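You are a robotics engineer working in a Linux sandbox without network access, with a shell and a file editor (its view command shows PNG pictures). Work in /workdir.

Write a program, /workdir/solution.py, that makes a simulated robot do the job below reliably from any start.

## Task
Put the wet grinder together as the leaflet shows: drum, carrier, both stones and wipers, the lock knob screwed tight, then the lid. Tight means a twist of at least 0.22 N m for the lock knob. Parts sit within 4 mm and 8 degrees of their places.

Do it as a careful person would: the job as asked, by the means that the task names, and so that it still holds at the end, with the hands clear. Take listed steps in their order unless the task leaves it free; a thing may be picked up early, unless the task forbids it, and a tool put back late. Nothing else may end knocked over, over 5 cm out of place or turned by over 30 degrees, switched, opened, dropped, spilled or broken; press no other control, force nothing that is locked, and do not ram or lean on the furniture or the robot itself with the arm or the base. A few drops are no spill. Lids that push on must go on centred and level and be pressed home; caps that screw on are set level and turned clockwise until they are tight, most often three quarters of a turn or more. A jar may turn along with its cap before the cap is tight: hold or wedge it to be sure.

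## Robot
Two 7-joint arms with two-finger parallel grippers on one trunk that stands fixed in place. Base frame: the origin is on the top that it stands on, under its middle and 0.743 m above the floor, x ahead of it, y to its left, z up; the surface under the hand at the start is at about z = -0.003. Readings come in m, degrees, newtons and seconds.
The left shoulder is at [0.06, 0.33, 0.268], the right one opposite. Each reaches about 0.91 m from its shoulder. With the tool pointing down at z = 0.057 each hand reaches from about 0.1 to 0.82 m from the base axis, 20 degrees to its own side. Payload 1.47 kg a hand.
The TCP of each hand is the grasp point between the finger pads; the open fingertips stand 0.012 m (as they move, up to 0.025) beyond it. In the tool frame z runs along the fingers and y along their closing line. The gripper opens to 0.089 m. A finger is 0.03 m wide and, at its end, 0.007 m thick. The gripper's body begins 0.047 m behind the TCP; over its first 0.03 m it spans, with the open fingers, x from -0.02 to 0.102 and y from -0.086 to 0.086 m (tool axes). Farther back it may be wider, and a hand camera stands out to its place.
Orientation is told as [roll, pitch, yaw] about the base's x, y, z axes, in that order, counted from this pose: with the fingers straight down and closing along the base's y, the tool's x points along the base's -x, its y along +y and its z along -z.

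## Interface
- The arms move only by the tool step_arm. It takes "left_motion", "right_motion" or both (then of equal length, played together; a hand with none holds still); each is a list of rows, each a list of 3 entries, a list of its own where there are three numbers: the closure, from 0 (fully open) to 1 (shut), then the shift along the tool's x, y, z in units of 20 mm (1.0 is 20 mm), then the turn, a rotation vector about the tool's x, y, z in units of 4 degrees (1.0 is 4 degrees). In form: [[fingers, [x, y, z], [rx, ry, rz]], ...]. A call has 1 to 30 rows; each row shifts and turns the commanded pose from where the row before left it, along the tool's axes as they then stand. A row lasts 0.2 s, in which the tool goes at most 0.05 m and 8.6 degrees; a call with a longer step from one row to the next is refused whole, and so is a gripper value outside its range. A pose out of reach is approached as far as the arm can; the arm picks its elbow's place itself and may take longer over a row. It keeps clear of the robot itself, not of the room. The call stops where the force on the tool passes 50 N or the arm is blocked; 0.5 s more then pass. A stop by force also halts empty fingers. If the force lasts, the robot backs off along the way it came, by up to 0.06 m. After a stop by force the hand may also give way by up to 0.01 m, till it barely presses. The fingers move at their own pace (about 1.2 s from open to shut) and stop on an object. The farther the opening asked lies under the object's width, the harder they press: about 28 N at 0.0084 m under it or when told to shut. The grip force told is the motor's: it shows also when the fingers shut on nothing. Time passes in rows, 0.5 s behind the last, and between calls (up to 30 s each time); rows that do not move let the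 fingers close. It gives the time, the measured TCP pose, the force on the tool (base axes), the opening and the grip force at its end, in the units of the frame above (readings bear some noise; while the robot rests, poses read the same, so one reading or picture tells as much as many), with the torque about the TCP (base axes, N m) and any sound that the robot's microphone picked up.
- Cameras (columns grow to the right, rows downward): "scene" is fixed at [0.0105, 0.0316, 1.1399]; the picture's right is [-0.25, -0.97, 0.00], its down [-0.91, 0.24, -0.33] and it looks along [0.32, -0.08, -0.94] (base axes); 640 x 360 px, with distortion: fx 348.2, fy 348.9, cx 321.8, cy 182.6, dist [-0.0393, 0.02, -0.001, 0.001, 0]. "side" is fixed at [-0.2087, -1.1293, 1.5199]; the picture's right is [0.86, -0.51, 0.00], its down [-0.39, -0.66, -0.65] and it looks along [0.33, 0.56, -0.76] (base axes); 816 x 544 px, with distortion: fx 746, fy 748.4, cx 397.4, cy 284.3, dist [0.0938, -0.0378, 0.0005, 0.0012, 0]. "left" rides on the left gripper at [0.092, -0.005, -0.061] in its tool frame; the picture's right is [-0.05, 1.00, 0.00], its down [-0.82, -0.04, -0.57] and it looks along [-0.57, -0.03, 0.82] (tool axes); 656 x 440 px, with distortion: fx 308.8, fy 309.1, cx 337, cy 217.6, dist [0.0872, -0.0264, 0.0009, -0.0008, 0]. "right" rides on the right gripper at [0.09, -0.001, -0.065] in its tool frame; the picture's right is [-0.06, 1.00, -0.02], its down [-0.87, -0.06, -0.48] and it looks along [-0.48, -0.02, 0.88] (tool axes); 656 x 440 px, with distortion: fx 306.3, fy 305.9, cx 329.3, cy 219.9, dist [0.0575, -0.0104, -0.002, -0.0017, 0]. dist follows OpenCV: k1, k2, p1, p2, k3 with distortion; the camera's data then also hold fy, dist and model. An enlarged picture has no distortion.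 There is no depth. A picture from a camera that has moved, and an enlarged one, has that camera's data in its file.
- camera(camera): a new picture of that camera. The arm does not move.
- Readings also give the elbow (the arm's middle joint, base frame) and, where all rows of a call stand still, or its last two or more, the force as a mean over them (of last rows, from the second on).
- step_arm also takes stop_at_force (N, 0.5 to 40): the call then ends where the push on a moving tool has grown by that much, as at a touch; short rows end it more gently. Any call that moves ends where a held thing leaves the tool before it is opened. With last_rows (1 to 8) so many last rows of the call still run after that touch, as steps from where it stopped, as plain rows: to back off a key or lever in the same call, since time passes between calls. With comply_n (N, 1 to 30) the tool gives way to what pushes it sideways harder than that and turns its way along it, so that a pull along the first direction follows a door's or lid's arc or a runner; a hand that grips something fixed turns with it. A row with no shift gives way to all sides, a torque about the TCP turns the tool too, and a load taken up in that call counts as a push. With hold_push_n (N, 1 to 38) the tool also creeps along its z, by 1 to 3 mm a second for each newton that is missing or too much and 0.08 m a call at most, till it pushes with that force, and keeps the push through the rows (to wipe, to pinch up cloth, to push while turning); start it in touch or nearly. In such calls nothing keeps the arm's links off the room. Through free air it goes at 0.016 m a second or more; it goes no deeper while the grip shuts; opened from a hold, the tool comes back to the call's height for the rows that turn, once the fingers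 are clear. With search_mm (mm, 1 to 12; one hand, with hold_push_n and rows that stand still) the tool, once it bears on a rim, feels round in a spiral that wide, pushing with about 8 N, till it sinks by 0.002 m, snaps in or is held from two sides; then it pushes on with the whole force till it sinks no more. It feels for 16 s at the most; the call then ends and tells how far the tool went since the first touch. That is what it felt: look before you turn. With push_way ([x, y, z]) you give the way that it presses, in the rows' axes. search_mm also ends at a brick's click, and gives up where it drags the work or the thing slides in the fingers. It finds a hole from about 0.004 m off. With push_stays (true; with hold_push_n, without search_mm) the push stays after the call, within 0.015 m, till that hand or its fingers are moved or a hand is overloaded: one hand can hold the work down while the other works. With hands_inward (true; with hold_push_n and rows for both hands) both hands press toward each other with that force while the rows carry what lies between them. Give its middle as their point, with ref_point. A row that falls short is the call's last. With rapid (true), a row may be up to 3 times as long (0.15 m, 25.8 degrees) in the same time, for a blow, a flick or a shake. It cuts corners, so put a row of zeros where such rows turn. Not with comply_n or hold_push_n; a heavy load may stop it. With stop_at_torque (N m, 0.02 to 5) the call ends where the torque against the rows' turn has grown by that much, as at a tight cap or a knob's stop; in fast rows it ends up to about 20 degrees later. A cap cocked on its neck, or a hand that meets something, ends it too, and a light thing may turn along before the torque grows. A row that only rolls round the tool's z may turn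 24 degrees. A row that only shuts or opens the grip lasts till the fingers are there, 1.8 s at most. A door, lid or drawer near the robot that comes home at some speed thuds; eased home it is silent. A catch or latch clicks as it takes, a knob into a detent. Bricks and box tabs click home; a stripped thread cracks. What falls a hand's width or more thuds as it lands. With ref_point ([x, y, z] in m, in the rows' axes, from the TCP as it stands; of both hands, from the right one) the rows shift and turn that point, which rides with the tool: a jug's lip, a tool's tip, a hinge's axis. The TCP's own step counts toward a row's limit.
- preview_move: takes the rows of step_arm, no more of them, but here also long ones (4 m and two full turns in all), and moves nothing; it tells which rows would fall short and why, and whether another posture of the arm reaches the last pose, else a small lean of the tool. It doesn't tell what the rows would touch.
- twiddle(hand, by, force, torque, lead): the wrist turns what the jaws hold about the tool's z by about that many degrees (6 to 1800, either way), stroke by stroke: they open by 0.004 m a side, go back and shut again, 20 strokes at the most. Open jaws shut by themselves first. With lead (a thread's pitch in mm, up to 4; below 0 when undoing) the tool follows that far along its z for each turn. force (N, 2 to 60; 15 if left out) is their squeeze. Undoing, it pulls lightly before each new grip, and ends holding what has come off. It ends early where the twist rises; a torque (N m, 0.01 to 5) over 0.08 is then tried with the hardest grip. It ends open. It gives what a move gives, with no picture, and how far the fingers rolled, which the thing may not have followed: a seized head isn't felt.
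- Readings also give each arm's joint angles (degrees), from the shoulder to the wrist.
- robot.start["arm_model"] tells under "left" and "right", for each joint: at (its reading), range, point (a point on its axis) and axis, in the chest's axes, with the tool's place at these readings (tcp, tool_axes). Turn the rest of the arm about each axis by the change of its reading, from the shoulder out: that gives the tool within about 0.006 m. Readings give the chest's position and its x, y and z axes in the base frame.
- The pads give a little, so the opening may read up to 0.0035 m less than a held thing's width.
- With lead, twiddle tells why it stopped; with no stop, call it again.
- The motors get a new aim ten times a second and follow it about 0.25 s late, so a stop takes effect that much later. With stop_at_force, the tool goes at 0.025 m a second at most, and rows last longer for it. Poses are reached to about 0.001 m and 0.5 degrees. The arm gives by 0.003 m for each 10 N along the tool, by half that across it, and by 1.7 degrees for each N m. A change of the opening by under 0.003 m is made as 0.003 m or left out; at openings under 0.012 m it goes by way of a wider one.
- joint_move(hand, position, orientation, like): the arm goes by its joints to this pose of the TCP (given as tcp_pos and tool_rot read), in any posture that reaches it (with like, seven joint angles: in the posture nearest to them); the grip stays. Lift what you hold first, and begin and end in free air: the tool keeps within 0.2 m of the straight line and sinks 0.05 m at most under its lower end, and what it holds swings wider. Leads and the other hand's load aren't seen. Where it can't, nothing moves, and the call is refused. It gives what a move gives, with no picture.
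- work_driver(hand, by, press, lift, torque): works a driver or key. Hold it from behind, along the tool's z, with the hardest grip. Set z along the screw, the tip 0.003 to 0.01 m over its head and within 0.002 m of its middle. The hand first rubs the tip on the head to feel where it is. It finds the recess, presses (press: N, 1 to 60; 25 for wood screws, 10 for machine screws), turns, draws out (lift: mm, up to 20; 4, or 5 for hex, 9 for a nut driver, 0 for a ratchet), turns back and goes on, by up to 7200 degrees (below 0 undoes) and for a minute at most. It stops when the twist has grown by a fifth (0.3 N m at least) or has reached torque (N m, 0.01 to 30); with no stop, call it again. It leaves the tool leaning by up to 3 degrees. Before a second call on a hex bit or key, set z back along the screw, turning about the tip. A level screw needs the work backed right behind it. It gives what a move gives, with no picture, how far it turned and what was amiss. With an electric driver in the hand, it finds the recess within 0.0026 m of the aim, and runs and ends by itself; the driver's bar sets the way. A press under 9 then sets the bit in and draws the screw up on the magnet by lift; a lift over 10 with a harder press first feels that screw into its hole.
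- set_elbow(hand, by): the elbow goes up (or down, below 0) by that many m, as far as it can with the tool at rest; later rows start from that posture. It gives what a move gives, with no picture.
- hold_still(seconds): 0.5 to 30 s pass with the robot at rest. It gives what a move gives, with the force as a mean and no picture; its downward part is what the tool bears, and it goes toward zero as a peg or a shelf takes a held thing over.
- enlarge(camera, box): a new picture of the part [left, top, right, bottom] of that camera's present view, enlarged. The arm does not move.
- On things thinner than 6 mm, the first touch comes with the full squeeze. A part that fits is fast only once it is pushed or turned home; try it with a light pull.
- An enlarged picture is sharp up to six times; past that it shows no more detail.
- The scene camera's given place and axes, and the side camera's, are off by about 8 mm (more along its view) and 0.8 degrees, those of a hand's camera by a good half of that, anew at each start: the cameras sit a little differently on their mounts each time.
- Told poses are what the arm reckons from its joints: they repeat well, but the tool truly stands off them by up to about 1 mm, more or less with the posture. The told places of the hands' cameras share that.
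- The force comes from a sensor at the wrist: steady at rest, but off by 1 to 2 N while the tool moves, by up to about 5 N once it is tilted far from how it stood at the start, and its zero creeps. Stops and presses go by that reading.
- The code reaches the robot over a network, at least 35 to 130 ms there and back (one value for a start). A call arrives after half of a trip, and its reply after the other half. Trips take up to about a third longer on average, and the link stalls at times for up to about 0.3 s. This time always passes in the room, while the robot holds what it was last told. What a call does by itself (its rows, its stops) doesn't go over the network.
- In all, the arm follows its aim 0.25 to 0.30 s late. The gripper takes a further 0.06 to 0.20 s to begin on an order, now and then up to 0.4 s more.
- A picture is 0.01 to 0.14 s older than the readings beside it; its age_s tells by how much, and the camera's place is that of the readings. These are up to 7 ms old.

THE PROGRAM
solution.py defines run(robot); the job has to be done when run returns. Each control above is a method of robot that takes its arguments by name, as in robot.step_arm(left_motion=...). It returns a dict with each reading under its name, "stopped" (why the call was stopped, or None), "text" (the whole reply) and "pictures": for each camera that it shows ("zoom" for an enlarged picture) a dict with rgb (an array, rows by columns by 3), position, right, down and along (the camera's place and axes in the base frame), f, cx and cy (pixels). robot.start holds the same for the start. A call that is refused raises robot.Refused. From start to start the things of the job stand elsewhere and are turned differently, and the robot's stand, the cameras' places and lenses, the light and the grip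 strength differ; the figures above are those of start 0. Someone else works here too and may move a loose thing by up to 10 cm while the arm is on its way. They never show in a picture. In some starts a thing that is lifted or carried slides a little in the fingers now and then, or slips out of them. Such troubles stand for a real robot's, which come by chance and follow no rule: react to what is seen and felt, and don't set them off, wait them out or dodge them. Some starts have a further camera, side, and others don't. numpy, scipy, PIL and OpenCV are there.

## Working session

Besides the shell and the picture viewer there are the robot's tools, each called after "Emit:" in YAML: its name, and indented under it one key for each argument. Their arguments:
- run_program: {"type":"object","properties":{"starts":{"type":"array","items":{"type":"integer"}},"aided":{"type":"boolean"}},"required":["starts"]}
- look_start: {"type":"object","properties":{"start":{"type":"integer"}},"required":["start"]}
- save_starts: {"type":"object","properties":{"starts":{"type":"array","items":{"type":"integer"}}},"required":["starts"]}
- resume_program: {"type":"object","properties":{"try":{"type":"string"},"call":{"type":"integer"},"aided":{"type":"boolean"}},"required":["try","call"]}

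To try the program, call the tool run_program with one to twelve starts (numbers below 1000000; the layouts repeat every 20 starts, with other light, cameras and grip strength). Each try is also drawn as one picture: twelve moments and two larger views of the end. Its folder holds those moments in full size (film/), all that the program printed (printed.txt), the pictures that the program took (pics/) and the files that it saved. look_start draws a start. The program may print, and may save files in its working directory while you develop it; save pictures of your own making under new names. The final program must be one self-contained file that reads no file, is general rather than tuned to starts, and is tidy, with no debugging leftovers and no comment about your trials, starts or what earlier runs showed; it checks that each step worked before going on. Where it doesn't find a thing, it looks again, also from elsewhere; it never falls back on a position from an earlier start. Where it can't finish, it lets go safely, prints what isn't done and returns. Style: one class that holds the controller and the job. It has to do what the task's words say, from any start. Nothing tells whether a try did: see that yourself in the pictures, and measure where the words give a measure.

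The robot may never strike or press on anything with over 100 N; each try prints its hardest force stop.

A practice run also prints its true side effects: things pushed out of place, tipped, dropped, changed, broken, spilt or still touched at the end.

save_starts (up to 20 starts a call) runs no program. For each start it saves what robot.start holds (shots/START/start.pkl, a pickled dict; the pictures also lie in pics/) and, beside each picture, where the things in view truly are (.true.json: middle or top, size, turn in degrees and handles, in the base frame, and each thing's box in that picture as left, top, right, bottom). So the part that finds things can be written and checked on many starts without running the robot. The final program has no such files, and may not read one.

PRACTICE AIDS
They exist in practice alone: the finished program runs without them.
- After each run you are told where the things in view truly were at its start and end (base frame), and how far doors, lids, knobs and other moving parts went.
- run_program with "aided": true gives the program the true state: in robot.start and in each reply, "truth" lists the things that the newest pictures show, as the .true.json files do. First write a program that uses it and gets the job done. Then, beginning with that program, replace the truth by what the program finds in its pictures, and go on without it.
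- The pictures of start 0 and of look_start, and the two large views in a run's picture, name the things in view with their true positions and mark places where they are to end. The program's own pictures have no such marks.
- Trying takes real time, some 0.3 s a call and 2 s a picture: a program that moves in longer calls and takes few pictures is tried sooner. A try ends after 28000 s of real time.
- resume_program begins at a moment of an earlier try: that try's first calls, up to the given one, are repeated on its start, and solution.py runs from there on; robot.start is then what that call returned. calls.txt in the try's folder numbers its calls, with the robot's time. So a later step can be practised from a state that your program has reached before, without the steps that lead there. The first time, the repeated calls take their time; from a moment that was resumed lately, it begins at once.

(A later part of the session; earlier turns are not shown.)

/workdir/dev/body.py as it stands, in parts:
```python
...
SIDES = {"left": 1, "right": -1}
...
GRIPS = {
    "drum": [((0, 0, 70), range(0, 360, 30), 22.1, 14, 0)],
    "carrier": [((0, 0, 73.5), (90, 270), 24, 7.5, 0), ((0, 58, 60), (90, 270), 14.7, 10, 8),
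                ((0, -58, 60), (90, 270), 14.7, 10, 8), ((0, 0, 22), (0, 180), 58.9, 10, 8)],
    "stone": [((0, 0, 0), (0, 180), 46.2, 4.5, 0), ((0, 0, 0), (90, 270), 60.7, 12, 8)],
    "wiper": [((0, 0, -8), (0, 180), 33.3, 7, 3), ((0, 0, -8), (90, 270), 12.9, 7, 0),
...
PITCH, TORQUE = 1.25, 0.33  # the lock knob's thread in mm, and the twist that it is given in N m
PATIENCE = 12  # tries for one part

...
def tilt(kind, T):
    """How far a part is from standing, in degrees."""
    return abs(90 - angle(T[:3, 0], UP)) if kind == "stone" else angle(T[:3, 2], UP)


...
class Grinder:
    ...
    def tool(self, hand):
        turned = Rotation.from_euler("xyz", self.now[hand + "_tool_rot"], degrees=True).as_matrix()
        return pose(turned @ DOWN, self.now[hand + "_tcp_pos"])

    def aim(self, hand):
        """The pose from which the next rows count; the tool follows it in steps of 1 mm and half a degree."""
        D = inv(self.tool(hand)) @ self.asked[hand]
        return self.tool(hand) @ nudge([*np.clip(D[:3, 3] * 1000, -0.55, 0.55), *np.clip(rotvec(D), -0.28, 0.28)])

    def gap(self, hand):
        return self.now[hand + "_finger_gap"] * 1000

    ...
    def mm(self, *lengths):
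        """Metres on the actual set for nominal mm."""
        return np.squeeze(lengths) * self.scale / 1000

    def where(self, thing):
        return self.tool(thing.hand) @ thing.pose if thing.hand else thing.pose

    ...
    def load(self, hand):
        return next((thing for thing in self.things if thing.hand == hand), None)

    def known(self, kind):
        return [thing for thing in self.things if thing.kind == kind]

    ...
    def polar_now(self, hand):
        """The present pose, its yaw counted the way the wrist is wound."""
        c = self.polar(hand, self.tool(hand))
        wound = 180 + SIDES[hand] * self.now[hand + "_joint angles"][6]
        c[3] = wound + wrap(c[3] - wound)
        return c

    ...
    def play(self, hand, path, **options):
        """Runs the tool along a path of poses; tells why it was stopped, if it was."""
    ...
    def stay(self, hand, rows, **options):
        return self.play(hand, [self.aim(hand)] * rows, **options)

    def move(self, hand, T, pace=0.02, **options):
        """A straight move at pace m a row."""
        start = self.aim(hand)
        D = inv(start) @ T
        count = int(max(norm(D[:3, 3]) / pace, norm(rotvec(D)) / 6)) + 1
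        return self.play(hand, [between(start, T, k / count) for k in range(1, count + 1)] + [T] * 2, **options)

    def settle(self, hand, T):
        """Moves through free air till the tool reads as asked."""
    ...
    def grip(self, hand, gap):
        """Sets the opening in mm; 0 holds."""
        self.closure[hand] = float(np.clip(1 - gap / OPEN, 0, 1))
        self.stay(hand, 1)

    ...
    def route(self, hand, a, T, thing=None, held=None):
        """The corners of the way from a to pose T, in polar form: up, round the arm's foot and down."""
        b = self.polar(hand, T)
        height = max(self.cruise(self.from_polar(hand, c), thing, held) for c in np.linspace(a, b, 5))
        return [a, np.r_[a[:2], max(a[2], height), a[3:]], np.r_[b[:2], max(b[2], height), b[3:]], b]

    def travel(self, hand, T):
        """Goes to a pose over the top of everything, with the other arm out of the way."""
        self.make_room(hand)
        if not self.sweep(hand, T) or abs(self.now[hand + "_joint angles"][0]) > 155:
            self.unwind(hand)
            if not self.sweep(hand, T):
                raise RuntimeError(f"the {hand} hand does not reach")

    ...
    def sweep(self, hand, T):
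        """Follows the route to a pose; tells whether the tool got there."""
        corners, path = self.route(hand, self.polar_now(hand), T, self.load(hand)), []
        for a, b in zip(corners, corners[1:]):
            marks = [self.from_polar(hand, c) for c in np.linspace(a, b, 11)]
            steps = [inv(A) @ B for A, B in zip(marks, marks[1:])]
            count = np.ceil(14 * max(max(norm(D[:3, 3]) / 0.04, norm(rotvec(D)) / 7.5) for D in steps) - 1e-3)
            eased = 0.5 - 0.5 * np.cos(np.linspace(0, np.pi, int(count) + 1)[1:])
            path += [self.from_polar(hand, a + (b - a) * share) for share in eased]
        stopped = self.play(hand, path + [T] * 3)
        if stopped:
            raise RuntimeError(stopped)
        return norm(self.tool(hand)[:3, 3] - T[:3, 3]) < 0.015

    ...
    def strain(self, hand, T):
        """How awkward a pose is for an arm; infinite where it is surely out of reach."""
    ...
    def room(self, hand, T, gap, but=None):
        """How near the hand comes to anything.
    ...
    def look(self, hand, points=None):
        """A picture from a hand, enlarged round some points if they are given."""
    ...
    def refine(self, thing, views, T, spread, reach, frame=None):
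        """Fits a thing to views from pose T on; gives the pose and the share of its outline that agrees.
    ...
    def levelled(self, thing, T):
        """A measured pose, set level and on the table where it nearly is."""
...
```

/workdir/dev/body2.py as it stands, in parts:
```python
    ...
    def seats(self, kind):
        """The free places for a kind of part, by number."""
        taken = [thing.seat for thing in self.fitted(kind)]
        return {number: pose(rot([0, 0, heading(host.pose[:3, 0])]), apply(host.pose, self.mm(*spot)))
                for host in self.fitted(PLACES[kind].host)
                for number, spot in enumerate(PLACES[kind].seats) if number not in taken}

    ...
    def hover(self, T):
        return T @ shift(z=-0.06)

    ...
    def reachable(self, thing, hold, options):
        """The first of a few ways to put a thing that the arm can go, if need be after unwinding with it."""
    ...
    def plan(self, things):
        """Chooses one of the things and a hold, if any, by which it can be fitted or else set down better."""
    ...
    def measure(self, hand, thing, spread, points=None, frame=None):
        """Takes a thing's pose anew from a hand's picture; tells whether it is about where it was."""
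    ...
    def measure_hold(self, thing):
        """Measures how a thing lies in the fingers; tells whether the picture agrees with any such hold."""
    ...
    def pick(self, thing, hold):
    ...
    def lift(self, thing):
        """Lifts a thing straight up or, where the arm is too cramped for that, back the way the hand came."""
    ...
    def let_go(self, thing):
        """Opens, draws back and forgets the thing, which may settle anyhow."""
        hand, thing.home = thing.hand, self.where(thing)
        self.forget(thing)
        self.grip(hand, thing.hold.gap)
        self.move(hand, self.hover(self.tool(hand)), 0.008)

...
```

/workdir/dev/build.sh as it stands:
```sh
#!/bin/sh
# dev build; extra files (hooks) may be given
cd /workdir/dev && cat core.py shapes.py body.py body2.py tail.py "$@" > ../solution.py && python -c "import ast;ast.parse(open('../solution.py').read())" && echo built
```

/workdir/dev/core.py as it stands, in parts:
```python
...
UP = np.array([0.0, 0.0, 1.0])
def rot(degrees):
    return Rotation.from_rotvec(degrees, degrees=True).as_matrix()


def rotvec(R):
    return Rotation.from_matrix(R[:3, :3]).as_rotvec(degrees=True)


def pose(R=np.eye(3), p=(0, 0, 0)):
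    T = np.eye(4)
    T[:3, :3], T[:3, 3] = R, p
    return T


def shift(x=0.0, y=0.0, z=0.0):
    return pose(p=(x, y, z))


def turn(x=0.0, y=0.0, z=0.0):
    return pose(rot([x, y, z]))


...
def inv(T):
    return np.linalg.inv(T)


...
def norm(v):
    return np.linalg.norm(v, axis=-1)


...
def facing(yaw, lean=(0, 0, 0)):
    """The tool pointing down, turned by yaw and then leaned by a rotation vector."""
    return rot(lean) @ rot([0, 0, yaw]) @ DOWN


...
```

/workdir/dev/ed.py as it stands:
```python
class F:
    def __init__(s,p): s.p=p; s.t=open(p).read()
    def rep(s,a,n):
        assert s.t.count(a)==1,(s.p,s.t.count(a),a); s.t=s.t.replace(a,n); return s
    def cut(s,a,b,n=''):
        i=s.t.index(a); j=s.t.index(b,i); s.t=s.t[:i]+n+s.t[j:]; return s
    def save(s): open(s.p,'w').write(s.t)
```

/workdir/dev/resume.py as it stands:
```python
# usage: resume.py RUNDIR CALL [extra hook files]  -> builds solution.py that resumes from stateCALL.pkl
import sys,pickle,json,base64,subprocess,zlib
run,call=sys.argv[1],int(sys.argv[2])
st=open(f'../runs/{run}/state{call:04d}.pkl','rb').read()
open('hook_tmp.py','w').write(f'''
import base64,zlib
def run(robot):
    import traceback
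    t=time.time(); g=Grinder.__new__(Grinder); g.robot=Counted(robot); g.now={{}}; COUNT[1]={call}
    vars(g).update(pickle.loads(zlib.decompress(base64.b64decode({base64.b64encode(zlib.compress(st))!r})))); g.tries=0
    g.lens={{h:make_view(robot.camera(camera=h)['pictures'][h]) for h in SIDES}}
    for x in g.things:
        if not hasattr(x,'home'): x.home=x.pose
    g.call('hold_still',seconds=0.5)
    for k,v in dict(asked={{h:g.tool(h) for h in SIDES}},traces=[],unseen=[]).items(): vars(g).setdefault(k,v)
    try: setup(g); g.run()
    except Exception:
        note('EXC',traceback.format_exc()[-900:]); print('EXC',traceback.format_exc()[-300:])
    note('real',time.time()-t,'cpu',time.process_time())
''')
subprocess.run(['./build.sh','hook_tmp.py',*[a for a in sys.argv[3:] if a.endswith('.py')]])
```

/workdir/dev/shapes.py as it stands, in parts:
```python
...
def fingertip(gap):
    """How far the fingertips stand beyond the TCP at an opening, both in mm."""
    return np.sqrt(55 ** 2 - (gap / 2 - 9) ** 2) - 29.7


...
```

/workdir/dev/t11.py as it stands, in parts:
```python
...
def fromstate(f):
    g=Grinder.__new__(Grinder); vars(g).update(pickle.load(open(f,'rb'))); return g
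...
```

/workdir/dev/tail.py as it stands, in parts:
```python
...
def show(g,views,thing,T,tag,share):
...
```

```bash
cd /workdir/dev && cat > t22.py <<'E'
import glob,re,sys
rows=[]
for f in sorted(glob.glob('../runs/0*_start*/log.txt')):
    if int(f[8:11])<int(sys.argv[1]): continue
    L=open(f).read().split('== install ')
    for b in L[1:]:
        if not b.startswith('drum'): continue
        g=re.search(r'\] grip ([\d.]+) ([\d.]+) ([\d.]+)',b)
        if not g: continue
        l=re.search(r'lifted ([\d.]+) \[.*?, .*?, (.*?)\]',b)
        h=re.findall(r'hold drum share [\d.]+ \[(.*?)\]',b)
        m=re.search(r'MISHAP (.*)',b)
        rows.append([f[8:-8],float(g[3]),-float(l[2]) if l else 0,float(g[2]),h[1].split()[2] if len(h)>1 else '-',m[1][:22] if m else ''])
W={}
for r in rows: W[r[0]]=max(W.get(r[0],0),r[2])
for r in sorted(rows,key=lambda r:W[r[0]]/r[1]): print('%s %.2f F%.0f W%.1f %s %s'%(r[0].replace('_start','/'),W[r[0]]/r[1],r[1],W[r[0]],r[4],r[5]),end=' | ')
E
python t22.py 14
```

```text
014/119 0.30 F28 W8.4 -0.12  | 030/200 0.30 F28 W8.5 0.12  | 038/300 0.31 F27 W8.6 -0.59  | 020/0 0.32 F28 W8.8 0.24  | 030/206 0.32 F28 W9.1 2.13  | 014/114 0.33 F28 W9.0 0.  | 044/414 0.33 F28 W9.0 0.42  | 036/214 0.33 F28 W9.1 7.14  | 036/216 0.33 F28 W9.1 1.31  | 038/319 0.33 F28 W9.1 0.21  | 038/306 0.33 F28 W9.1 3.05  | 014/110 0.33 F28 W9.2 6.18  | 017/136 0.33 F28 W9.2 1.26  | 014/110 0.33 F28 W9.2 - the left hand did not  | 030/210 0.34 F28 W9.3 0.13  | 014/106 0.34 F28 W9.4 2.28  | 014/115 0.35 F28 W9.6 0.33  | 044/410 0.35 F26 W9.0 0.16  | 044/416 0.35 F28 W9.7 1.06  | 042/305 0.35 F28 W10.0 1.79  | 038/305 0.36 F28 W9.9 6.79  | 030/202 0.36 F28 W10.1 4.14  | 044/405 0.36 F27 W9.8 0.57  | 038/302 0.37 F26 W9.7 2.96  | 030/211 0.37 F28 W10.6 0.3  | 028/3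 0.37 F28 W10.6 0.17  | 036/231 0.37 F28 W10.6 -0.04  | 044/415 0.38 F28 W10.5 0.61  | 038/308 0.38 F28 W10.5 10.44  | 030/203 0.39 F28 W10.6 1.09  | 044/411 0.39 F28 W11.0 1.5  | 042/308 0.39 F28 W11.0 7.16  | 042/217 0.40 F28 W11.2 6.66  | 014/108 0.40 F26 W10.4 2.46  | 030/201 0.40 F28 W11.3 -0.19  | 038/301 0.40 F28 W11.2 11.43  | 042/217 0.40 F28 W11.2 - the drum slipped out o | 038/317 0.41 F28 W11.5 2.72  | 036/215 0.41 F24 W9.7 -0.05  | 030/208 0.41 F28 W11.3 2.08  | 036/217 0.41 F28 W11.3 1.74  | 030/205 0.42 F23 W9.6 1.68  | 038/304 0.42 F28 W11.6 2.93  | 044/408 0.42 F28 W11.6 -0.06  | 044/408 0.42 F28 W11.6 - the drum slipped out o | 036/227 0.42 F28 W11.9 5.32  | 020/1 0.42 F28 W11.8 1.12  | 030/207 0.42 F28 W12.1 -0.02  | 017/138 0.43 F28 W11.8 - the drum slipped out o | 017/138 0.43 F28 W11.8 - the left hand did not  | 017/138 0.43 F28 W11.8 0.96  | 030/204 0.43 F28 W12.0 3.96  | 044/413 0.43 F28 W12.2 2.41  | 036/213 0.43 F28 W12.1 -0.12  | 044/418 0.44 F28 W12.1 1.21  | 017/127 0.44 F28 W12.2 6.15  | 028/5 0.44 F20 W9.0 1.88  | 036/219 0.44 F21 W9.4 - the drum slipped out o | 044/417 0.45 F25 W11.2 2.83  | 036/219 0.45 F21 W9.4 1.47  | 014/111 0.45 F25 W11.2 0.69  | 030/209 0.45 F28 W12.5 1.41  | 028/9 0.45 F28 W12.5 9.98  | 044/412 0.46 F28 W12.7 0.8  | 028/2 0.46 F21 W9.6 15.67  | 020/7 0.47 F25 W11.5 3.  | 020/2 0.47 F21 W9.8 - the left hand did not  | 017/133 0.47 F24 W11.4 1.94  | 036/225 0.47 F21 W10.0 2.88  | 036/232 0.49 F27 W13.3 1.24  | 038/303 0.50 F22 W11.1 2.68  | 036/218 0.50 F24 W11.7 - stopped in row 6 (left | 014/112 0.50 F28 W13.7 0.38  | 036/218 0.50 F23 W11.7 16.2  | 042/309 0.50 F25 W12.6 5.49  | 038/309 0.50 F25 W12.5 1.54  | 014/117 0.51 F22 W11.4 10.62  | 017/137 0.52 F22 W11.5 7.2  | 038/318 0.55 F22 W11.9 6.27  | 042/318 0.55 F22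 W12.3 7.15  | 036/212 0.58 F24 W13.6 0.53  | 044/407 0.60 F21 W12.6 - stopped in row 7 (righ | 044/407 0.60 F21 W12.6 - stopped in row 20 (rig | 044/407 0.61 F21 W12.6 - the drum slipped out o | 044/407 0.61 F21 W12.6 - stopped in row 12 (rig | 044/407 0.61 F21 W12.6 - the drum slipped out o | 044/407 0.61 F20 W12.6 - stopped in row 3 (righ | 044/407 0.61 F20 W12.6 - stopped in row 5 (righ | 044/407 0.62 F20 W12.6 - stopped in row 25 (rig | 017/132 0.64 F22 W13.8 3.24  | 
```

```bash
cd /workdir/dev; ls ../runs/044_start407/state* | head -2; cat > p1.py <<'E'
from ed import F
F('body.py').rep('''            count = np.ceil(14 * max(max(norm(D[:3, 3]) / 0.04, norm(rotvec(D)) / 7.5) for D in steps) - 1e-3)
''','''            count = np.ceil(care * max(max(norm(D[:3, 3]) / 0.04, norm(rotvec(D)) / 7.5) for D in steps) - 1e-3)
''').rep('''        corners, path = self.route(hand, self.polar_now(hand), T, self.load(hand)), []
''','''        corners, path = self.route(hand, self.polar_now(hand), T, self.load(hand)), []
        care = 14 * (SLOWER if self.load(hand) else 1)
''').rep('''PATIENCE = 12''','''SLOWER = 3  # how many times longer a way takes with a load
PATIENCE = 12''').save()
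E
python p1.py; cat > hook_dr.py <<'E'

def setup(g):
    global SLOWER
    th=g.known('drum')[0]
    for z,slow in CONFIGS:
        GRIPS['drum']=[((0,0,z),range(0,360,30),22.1,14,0)]; SLOWER=slow
        th,hold=g.plan([th]); g.pick(th,hold); h=hold.hand; z0=th.pose[2,3]; out=[]
        def m(t): g.measure_hold(th); out.append('%s %.1f'%(t,(th.pose[2,3]-z0)*1000))
        try:
            g.lift(th); m('lift'); g.stay(h,25); m('still')
            put=g.reachable(th,hold,g.puts)
            g.travel(h,shift(z=.2)@g.tool(h)); m('up')
            g.travel(h,shift(z=g.mm(107)+.012)@put.tool); m('there')
            g.travel(h,shift(z=.04)@hold.tool); m('back')
        finally: print(z,slow,out)
        g.move(h,shift(z=-.005)@hold.tool,.003,stop_at_force=8); W=g.where(th); g.let_go(th); g.traces=[]
        th.hand=None; th.pose=g.levelled(th,W); g.things.append(th)
    raise KeyError
CONFIGS=[(64,4),(64,2),(70,4),(64,1),(70,2)]
E
python resume.py 044_start407 123 hook_dr.py
```

```text
../runs/044_start407/state0122.pkl
../runs/044_start407/state0205.pklTraceback (most recent call last):
  File "/workdir/dev/resume.py", line 4, in <module>
    st=open(f'../runs/{run}/state{call:04d}.pkl','rb').read()
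       ~~~~^^^^^^^^^^^^^^^^^^^^^^^^^^^^^^^^^^^^^^^^^^^
FileNotFoundError: [Errno 2] No such file or directory: '../runs/044_start407/state0123.pkl'
```

Emit:
resume_program:
  try: "044_start407"
  call: 123

```text
start 407: the program crashed; ended at 292 s after 0 calls; force stops 0; side effects: none; picture: runs/045_start407/film.png
truly, at the start (base frame, m): wet grinder base middle [0.424, -0.251, 0.093], turned -92.0 degrees; grinder drum middle [0.425, 0.011, 0.052], turned -101.0 degrees; roller carrier middle [0.39, -0.489, 0.038], turned -61.0 degrees; roller stone middle [0.178, 0.037, 0.031], turned -169.0 degrees; roller stone middle [0.195, -0.053, 0.032], turned -172.0 degrees; batter wiper middle [0.141, 0.14, 0.052], turned 103.0 degrees; batter wiper middle [0.164, 0.11, 0.052], turned -82.0 degrees; grinder lid middle [0.582, -0.545, 0.019], turned -82.0 degrees; lock knob middle [0.386, -0.665, 0.005], turned -73.0 degrees; roller holder middle [0.176, 0.049, 0.013], turned -79.0 degrees
truly, at the end (base frame, m): wet grinder base middle [0.424, -0.251, 0.093], turned -92.0 degrees; grinder drum middle [0.425, 0.011, 0.052], turned -101.0 degrees; roller carrier middle [0.39, -0.489, 0.038], turned -61.0 degrees; roller stone middle [0.178, 0.037, 0.031], turned -169.0 degrees; roller stone middle [0.195, -0.053, 0.032], turned -172.0 degrees; batter wiper middle [0.141, 0.14, 0.052], turned 103.0 degrees; batter wiper middle [0.164, 0.11, 0.052], turned -82.0 degrees; grinder lid middle [0.582, -0.545, 0.019], turned -82.0 degrees; lock knob middle [0.386, -0.665, 0.005], turned -73.0 degrees
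Traceback (most recent call last):
  File "solution.py", line 1638, in run
    t=time.time(); g=Grinder(Counted(robot))
                     ~~~~~~~^^^^^^^^^^^^^^^^
  File "solution.py", line 535, in __init__
    self.lens[hand] = make_view(robot.start["pictures"][hand])
                                ~~~~~~~~~~~~~~~~~~~~~~~^^^^^^
KeyError: 'left'
```

```bash
cd /workdir/dev && python resume.py 044_start407 122 hook_dr.py
```

```text
built
```

Emit:
resume_program:
  try: "044_start407"
  call: 122

```text
start 407: the program ran to its end; ended at 337 s after 24 calls; force stops 0; side effects: none; picture: runs/046_start407/film.png
truly, at the start (base frame, m): wet grinder base middle [0.424, -0.251, 0.093], turned -92.0 degrees; grinder drum middle [0.425, 0.011, 0.052], turned -101.0 degrees; roller carrier middle [0.39, -0.489, 0.038], turned -61.0 degrees; roller stone middle [0.178, 0.037, 0.031], turned -169.0 degrees; roller stone middle [0.195, -0.053, 0.032], turned -172.0 degrees; batter wiper middle [0.141, 0.14, 0.052], turned 103.0 degrees; batter wiper middle [0.164, 0.11, 0.052], turned -82.0 degrees; grinder lid middle [0.582, -0.545, 0.019], turned -82.0 degrees; lock knob middle [0.386, -0.665, 0.005], turned -73.0 degrees; roller holder middle [0.176, 0.049, 0.013], turned -79.0 degrees
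truly, at the end (base frame, m): wet grinder base middle [0.424, -0.251, 0.093], turned -92.0 degrees; grinder drum middle [0.388, -0.033, 0.058], turned -92.0 degrees; roller carrier middle [0.39, -0.489, 0.038], turned -61.0 degrees; roller stone middle [0.178, 0.037, 0.031], turned -169.0 degrees; roller stone middle [0.195, -0.053, 0.032], turned -172.0 degrees; batter wiper middle [0.141, 0.14, 0.052], turned 103.0 degrees; batter wiper middle [0.164, 0.11, 0.052], turned -82.0 degrees; grinder lid middle [0.582, -0.545, 0.019], turned -82.0 degrees; lock knob middle [0.386, -0.665, 0.005], turned -73.0 degrees; roller holder middle [0.176, 0.049, 0.013], turned -79.0 degrees
64 4 ['lift 17.0', 'still 17.1', 'up 25.5']
EXC f not self.sweep(hand, T) or abs(self.now[hand + "_joint angles"][0]) > 155:
           ~~~~~~~~~~^^^^^^^^^
  File "solution.py", line 723, in sweep
    raise RuntimeError(stopped)
RuntimeError: stopped in row 24 (right hand): the held thing left the tool; the commanded pose is now the measured one
```

```bash
cd /workdir/dev && cat > hook_dr.py <<'E'

def setup(g):
    th=g.known('drum')[0]
    GRIPS['drum']=[((0,0,64),range(0,360,30),22.1,14,0)]
    th,hold=g.plan([th]); g.pick(th,hold); h=hold.hand; P=th.pose.copy(); T=g.aim(h); last=[P[2,3]]
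    def m(t):
        g.measure_hold(th); print('%s %.1f gap %.1f F %.1f;'%(t,(th.pose[2,3]-last[0])*1000,g.gap(h),g.now[h+'_gripper_force']),end=' '); last[0]=th.pose[2,3]
    def regrip():
        g.move(h,shift(z=-.003)@T,.002,stop_at_force=9); g.grip(h,32); g.move(h,T,.004); g.grip(h,0); g.stay(h,2); th.pose=P.copy(); g.measure_hold(th); last[0]=th.pose[2,3]; print()
    m('grip'); g.move(h,shift(z=.008)@T,.001); g.stay(h,8); m('trial'); regrip()
    for pace in (.002,.004,.006,.012):
        g.move(h,shift(z=.048)@T,pace); m('up%g'%(pace*1000)); g.move(h,shift(z=.02)@T,pace); m('down');  g.move(h,shift(z=.068)@T,pace); m('up'); regrip()
    for pace in (.002,.005,.01,.02):
        U=shift(z=.03)@T; g.move(h,U,.002); m('up')
        for d,n in ((T[:3,0]*.04,'x'),(T[:3,1]*.04,'y')):
            d=d*np.sign(d@[1,1,0]); g.move(h,shift(*d)@U,pace); g.move(h,U,pace); m('%s%g'%(n,pace*1000))
        g.play(h,[U@turn(z=a) for a in np.r_[np.arange(0,24,pace*200),np.arange(24,0,-pace*200),0,0,0]]); m('yaw')
        regrip()
    raise SystemExit
E
python resume.py 044_start407 122 hook_dr.py
```

```text
built
```

Emit:
resume_program:
  try: "044_start407"
  call: 122

```text
start 407: the program ran to its end; ended at 575 s after 144 calls; force stops 0; side effects: wg drum is still touched; picture: runs/047_start407/film.png
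truly, at the start (base frame, m): wet grinder base middle [0.424, -0.251, 0.093], turned -92.0 degrees; grinder drum middle [0.425, 0.011, 0.052], turned -101.0 degrees; roller carrier middle [0.39, -0.489, 0.038], turned -61.0 degrees; roller stone middle [0.178, 0.037, 0.031], turned -169.0 degrees; roller stone middle [0.195, -0.053, 0.032], turned -172.0 degrees; batter wiper middle [0.141, 0.14, 0.052], turned 103.0 degrees; batter wiper middle [0.164, 0.11, 0.052], turned -82.0 degrees; grinder lid middle [0.582, -0.545, 0.019], turned -82.0 degrees; lock knob middle [0.386, -0.665, 0.005], turned -73.0 degrees; roller holder middle [0.176, 0.049, 0.013], turned -79.0 degrees
truly, at the end (base frame, m): wet grinder base middle [0.424, -0.251, 0.093], turned -92.0 degrees; grinder drum middle [0.425, 0.012, 0.052], turned -83.0 degrees; roller carrier middle [0.39, -0.489, 0.038], turned -61.0 degrees; roller stone middle [0.178, 0.037, 0.031], turned -169.0 degrees; roller stone middle [0.195, -0.053, 0.032], turned -172.0 degrees; batter wiper middle [0.141, 0.14, 0.052], turned 103.0 degrees; batter wiper middle [0.164, 0.11, 0.052], turned -82.0 degrees; grinder lid middle [0.582, -0.545, 0.019], turned -82.0 degrees; lock knob middle [0.386, -0.665, 0.005], turned -73.0 degrees; roller holder middle [0.176, 0.049, 0.013], turned -79.0 degrees
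grip 0.0 gap 24.8 F 21.4; trial 4.0 gap 24.4 F 20.9; 
up2 13.6 gap 22.7 F 20.7; down 2.3 gap 22.7 F 20.5; up 2.6 gap 22.7 F 21.3; 
up4 4.3 gap 22.7 F 20.6; down 2.0 gap 22.7 F 20.8; up 2.1 gap 22.7 F 21.1; 
up6 3.9 gap 22.7 F 20.9; down 1.7 gap 22.7 F 21.1; up 2.0 gap 22.7 F 20.8; 
up12 3.2 gap 22.7 F 21.0; down 3.1 gap 22.7 F 21.2; up 3.5 gap 22.7 F 21.4; 
up 6.0 gap 22.7 F 21.0; x2 2.6 gap 22.7 F 20.7; y2 5.2 gap 22.7 F 21.0; yaw 12.9 gap 22.7 F 21.3; 
up 5.8 gap 22.7 F 20.6; x5 1.5 gap 22.7 F 21.0; y5 4.1 gap 22.7 F 20.9; yaw 6.3 gap 22.7 F 20.6; 
up 2.8 gap 22.7 F 20.9; x10 2.9 gap 22.7 F 20.8; y10 5.2 gap 22.7 F 21.0; yaw 4.3 gap 22.7 F 20.2; 
up 4.1 gap 22.7 F 21.0; x20 2.7 gap 22.7 F 21.3; y20 2.0 gap 22.7 F 20.7; yaw 4.0 gap 22.7 F 21.1;
```

```bash
cd /workdir/dev && cat > p1.py <<'E'
from ed import F
F('body.py').rep('np.ceil(care * max','np.ceil(14 * max').rep('''        care = 14 * (SLOWER if self.load(hand) else 1)
''','').rep('''SLOWER = 3  # how many times longer a way takes with a load
''','').save()
E
python p1.py; cat > hook_dr.py <<'E'

def setup(g):
    th=g.known('drum')[0]; h='right'; c=th.pose[:3,3]
    for depth in (38,25):
        R=facing(43+180); T=pose(R,c+R[:,1]*g.mm(86.5)+UP*(g.mm(106.3)-depth/1000+fingertip(3)/1000))
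        print('room',g.room(h,T,22,th))
        g.grip(h,22); g.travel(h,g.hover(T)); g.settle(h,g.hover(T)); print(g.move(h,T,.004,stop_at_force=5)); g.grip(h,0); g.stay(h,3)
        W=th.pose; held=inv(g.tool(h))@W
        for up in (0,4,8,14,22,35):
            st=g.move(h,shift(z=up/1000)@T,.004); g.stay(h,3)
            v=g.look(h); W,share=g.refine(th,[v],W,[3,3,6,5,5,.1],8); show(g,[v],th,W,'rim',share)
            print(up,st,g.gap(h),g.now[h+'_gripper_force'],g.now[h+'_contact_force'],g.now[h+'_moment'],'%.2f'%share,(W[:3,3]-c)*1000,'%.1f'%tilt('drum',W))
            if st: break
        g.move(h,T,.003,stop_at_force=18); g.grip(h,22); g.move(h,g.hover(T),.008); g.measure(h,th,[5,5,.3,.1,.1,.1]); c=th.pose[:3,3]
    raise SystemExit
E
python resume.py 044_start407 122 hook_dr.py
```

```text
built
```

Emit:
resume_program:
  try: "044_start407"
  call: 122

```text
start 407: the program ran to its end; ended at 369 s after 61 calls; force stops 0; side effects: none; picture: runs/048_start407/film.png
truly, at the start (base frame, m): wet grinder base middle [0.424, -0.251, 0.093], turned -92.0 degrees; grinder drum middle [0.425, 0.011, 0.052], turned -101.0 degrees; roller carrier middle [0.39, -0.489, 0.038], turned -61.0 degrees; roller stone middle [0.178, 0.037, 0.031], turned -169.0 degrees; roller stone middle [0.195, -0.053, 0.032], turned -172.0 degrees; batter wiper middle [0.141, 0.14, 0.052], turned 103.0 degrees; batter wiper middle [0.164, 0.11, 0.052], turned -82.0 degrees; grinder lid middle [0.582, -0.545, 0.019], turned -82.0 degrees; lock knob middle [0.386, -0.665, 0.005], turned -73.0 degrees; roller holder middle [0.176, 0.049, 0.013], turned -79.0 degrees
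truly, at the end (base frame, m): wet grinder base middle [0.424, -0.251, 0.093], turned -92.0 degrees; grinder drum middle [0.425, 0.011, 0.052], turned -100.0 degrees; roller carrier middle [0.39, -0.489, 0.038], turned -61.0 degrees; roller stone middle [0.178, 0.037, 0.031], turned -169.0 degrees; roller stone middle [0.195, -0.053, 0.032], turned -172.0 degrees; batter wiper middle [0.141, 0.14, 0.052], turned 103.0 degrees; batter wiper middle [0.164, 0.11, 0.052], turned -82.0 degrees; grinder lid middle [0.582, -0.545, 0.019], turned -82.0 degrees; lock knob middle [0.386, -0.665, 0.005], turned -73.0 degrees; roller holder middle [0.176, 0.049, 0.013], turned -79.0 degrees
room 0.01
None
0 None 6.0 20.2 [-0.3, 0.6, 0.0] [0.03, 0.01, -0.3] 0.82 [0.17 0.52 0.13] 0.1
4 None 6.0 20.9 [0.3, 1.2, -6.5] [0.08, -0.05, -0.27] 0.80 [ 0.07 -0.73  1.05] 0.4
8 None 6.0 20.7 [-0.7, 0.2, -9.6] [-0.37, -0.44, 0.03] 0.81 [ 1.59 -3.14  3.48] 1.8
14 None 8.5 21.2 [0.7, -0.7, -9.4] [-0.46, -0.49, -0.02] 0.54 [ 3.29 -6.04  7.4 ] 4.0
22 None 9.2 20.4 [-0.1, 0.0, -10.0] [-0.42, -0.46, 0.0] 0.56 [ 4.86 -9.08 10.47] 5.9
35 None 11.2 21.2 [-0.3, -1.0, -9.9] [-0.48, -0.4, 0.12] 0.31 [  4.28 -13.79   9.13] 8.8
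room 0.01
None
0 None 6.0 20.5 [0.1, -0.5, 0.0] [-0.02, -0.03, -0.02] 0.79 [-0.56  0.11  0.04] 0.1
4 None 6.0 20.8 [-0.7, 0.7, -6.7] [0.0, 0.04, -0.02] 0.80 [ 0.28 -0.32  1.11] 0.5
8 None 6.0 20.6 [-0.2, 0.1, -8.2] [-0.28, -0.26, 0.04] 0.79 [ 2.64 -2.53  3.95] 2.2
14 None 7.2 20.7 [0.5, -0.3, -8.0] [-0.33, -0.32, -0.03] 0.76 [ 6.96 -6.55  7.98] 4.7
22 None 8.1 20.4 [-0.3, 0.4, -8.9] [-0.24, -0.25, -0.02] 0.52 [ 7.58 -8.68 10.43] 5.9
35 None 8.8 20.9 [-0.1, -0.1, -8.9] [-0.25, -0.26, 0.02] 0.49 [ 11.93 -14.3   16.61] 9.5
```

```bash
cd /workdir/dev
python - <<'E'
import glob,re
import numpy as np
r=[]
for f in sorted(glob.glob('../runs/0[34]*_start*/log.txt')):
    for b in open(f).read().split('== install ')[1:]:
        g=re.search(r'\] grip ([\d.]+) ([\d.]+)',b); l=re.search(r'lifted ([\d.]+)',b); h=re.findall(r'hold drum share [\d.]+ \[(.*?)\]',b)
        if b.startswith('drum') and g and l and len(h)>1: r.append((float(g[1])/float(g[2]),float(l[1])/float(g[2]),float(h[1].split()[2]),b.count('lowered')))
r=np.array(sorted(r)); print(' '.join('%.2f>%.2f:%.0f'%tuple(x[:3]) for x in r)); print('first-try',(r[:,3]==1).mean())
E
cat > t23.py <<'E'
from off import *
from t11 import fromstate
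seen={}
for R in sorted(glob.glob('../runs/03[06]_start*')): seen.setdefault(int(R.split('start')[1])%20,R)
for n,R in sorted(seen.items()):
    g=fromstate(sorted(glob.glob(R+'/state*'))[0]); d=g.known('drum')[0]; a=d.pose[:3,3]; b=g.seats('drum')[0][:3,3]; top=b[2]+g.mm(107)+.015
    res=[]
    for yaw in range(-75,76,15):
        stops=[pose(rot([0,0,yaw]),p) for p in (a,[*a[:2],top],[*b[:2],top],b)]; c=[]
        for hand,side in SIDES.items():
            c.append(min((max(g.strain(hand,S@pose(facing(f),g.mm(0,side*86.5,90))@turn(y=l)@shift(z=-.012)) for S in stops)+abs(l)/60,l) for f in (0,180) for l in range(-45,46,15)))
        res.append((round(c[0][0]+c[1][0],1),yaw,c[0][1],c[1][1]))
    print(n,a[:2],b[:2],[tuple(map(float,x)) for x in sorted(res)[:2]])
E
python t23.py
```

```text
0.92>0.92:1 0.93>0.93:-0 0.93>0.93:3 0.93>0.93:16 0.93>0.92:1 0.94>0.92:-0 0.94>0.92:1 0.94>0.92:1 0.94>0.93:0 0.94>0.92:1 0.95>0.92:1 0.95>0.93:1 0.95>0.92:7 0.95>0.94:3 0.96>0.92:1 0.96>0.92:2 0.96>0.92:1 0.96>0.92:2 0.96>0.92:7 0.96>0.93:7 0.96>0.92:0 0.96>0.93:3 0.96>0.93:2 0.97>0.93:3 0.97>0.93:2 0.97>0.93:4 0.97>0.93:10 0.98>0.98:3 0.98>0.93:6 0.98>0.93:7 0.98>0.98:2 0.98>0.93:3 0.98>0.93:3 0.98>0.98:4 0.99>0.99:1 0.99>0.99:1 0.99>0.99:2 0.99>0.99:5 1.00>1.00:-0 1.00>1.00:7 1.00>1.00:2 1.00>1.00:0 1.00>1.00:-0 1.00>1.00:0 1.00>1.00:-1 1.00>1.00:0 1.01>1.01:2 1.01>1.01:-0 1.01>1.01:11 1.01>1.01:-0 1.01>1.01:0 1.01>1.01:5
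first-try 0.9615384615384616
0 [0.46 0.23] [ 0.31 -0.08] [(0.8, -30.0, 0.0, 0.0), (0.8, -15.0, 0.0, 0.0)]
1 [0.49 0.32] [0.38 0.08] [(1.4, 30.0, 0.0, 30.0), (1.4, 45.0, 0.0, 45.0)]
2 [0.47 0.28] [ 0.3 -0. ] [(1.2, 30.0, 0.0, 30.0), (1.2, 45.0, 0.0, 45.0)]
3 [0.53 0.36] [0.36 0.1 ] [(1.8, 30.0, 0.0, 45.0), (2.1, 15.0, 0.0, 45.0)]
4 [0.55 0.27] [0.33 0.1 ] [(1.4, 30.0, 0.0, 30.0), (1.4, 45.0, 0.0, 45.0)]
5 [0.39 0.36] [0.39 0.02] [(1.4, 30.0, 0.0, 30.0), (1.4, 45.0, 0.0, 30.0)]
6 [0.52 0.23] [0.35 0.03] [(1.1, 15.0, 0.0, 15.0), (1.1, 30.0, 0.0, 30.0)]
7 [0.42 0.01] [ 0.36 -0.25] [(0.7, -15.0, 0.0, 0.0), (0.7, 0.0, 0.0, 0.0)]
8 [0.49 0.06] [ 0.44 -0.24] [(1.2, -45.0, 30.0, 0.0), (1.2, 15.0, 0.0, 15.0)]
9 [0.55 0.27] [0.3  0.08] [(1.4, 45.0, 0.0, 45.0), (1.5, 30.0, 0.0, 45.0)]
10 [0.47 0.16] [ 0.34 -0.14] [(0.8, -15.0, 0.0, 0.0), (0.8, 0.0, 0.0, 0.0)]
11 [0.54 0.28] [0.37 0.01] [(1.4, 30.0, 0.0, 30.0), (1.4, 45.0, 0.0, 45.0)]
12 [0.39 0.16] [ 0.3  -0.15] [(0.6, -15.0, 0.0, 0.0), (0.6, 0.0, 0.0, 0.0)]
13 [0.44 0.08] [ 0.32 -0.19] [(0.6, -15.0, 0.0, 0.0), (0.6, 0.0, 0.0, 0.0)]
14 [0.48 0.37] [0.34 0.07] [(1.6, 45.0, 0.0, 45.0), (1.7, 30.0, 0.0, 45.0)]
15 [0.57 0.25] [ 0.41 -0.02] [(1.4, 30.0, 0.0, 30.0), (1.4, 45.0, 0.0, 45.0)]
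16 [0.56 0.28] [0.37 0.04] [(1.4, 45.0, 0.0, 45.0), (1.5, 30.0, 0.0, 45.0)]
17 [0.57 0.34] [0.41 0.12] [(2.3, 30.0, 0.0, 45.0), (2.6, 15.0, 0.0, 45.0)]
18 [0.52 0.29] [0.28 0.12] [(1.3, 45.0, 0.0, 45.0), (1.4, 30.0, 0.0, 30.0)]
19 [ 0.45 -0.01] [ 0.36 -0.24] [(0.6, -15.0, 0.0, 0.0), (0.6, 0.0, 0.0, 0.0)]
```

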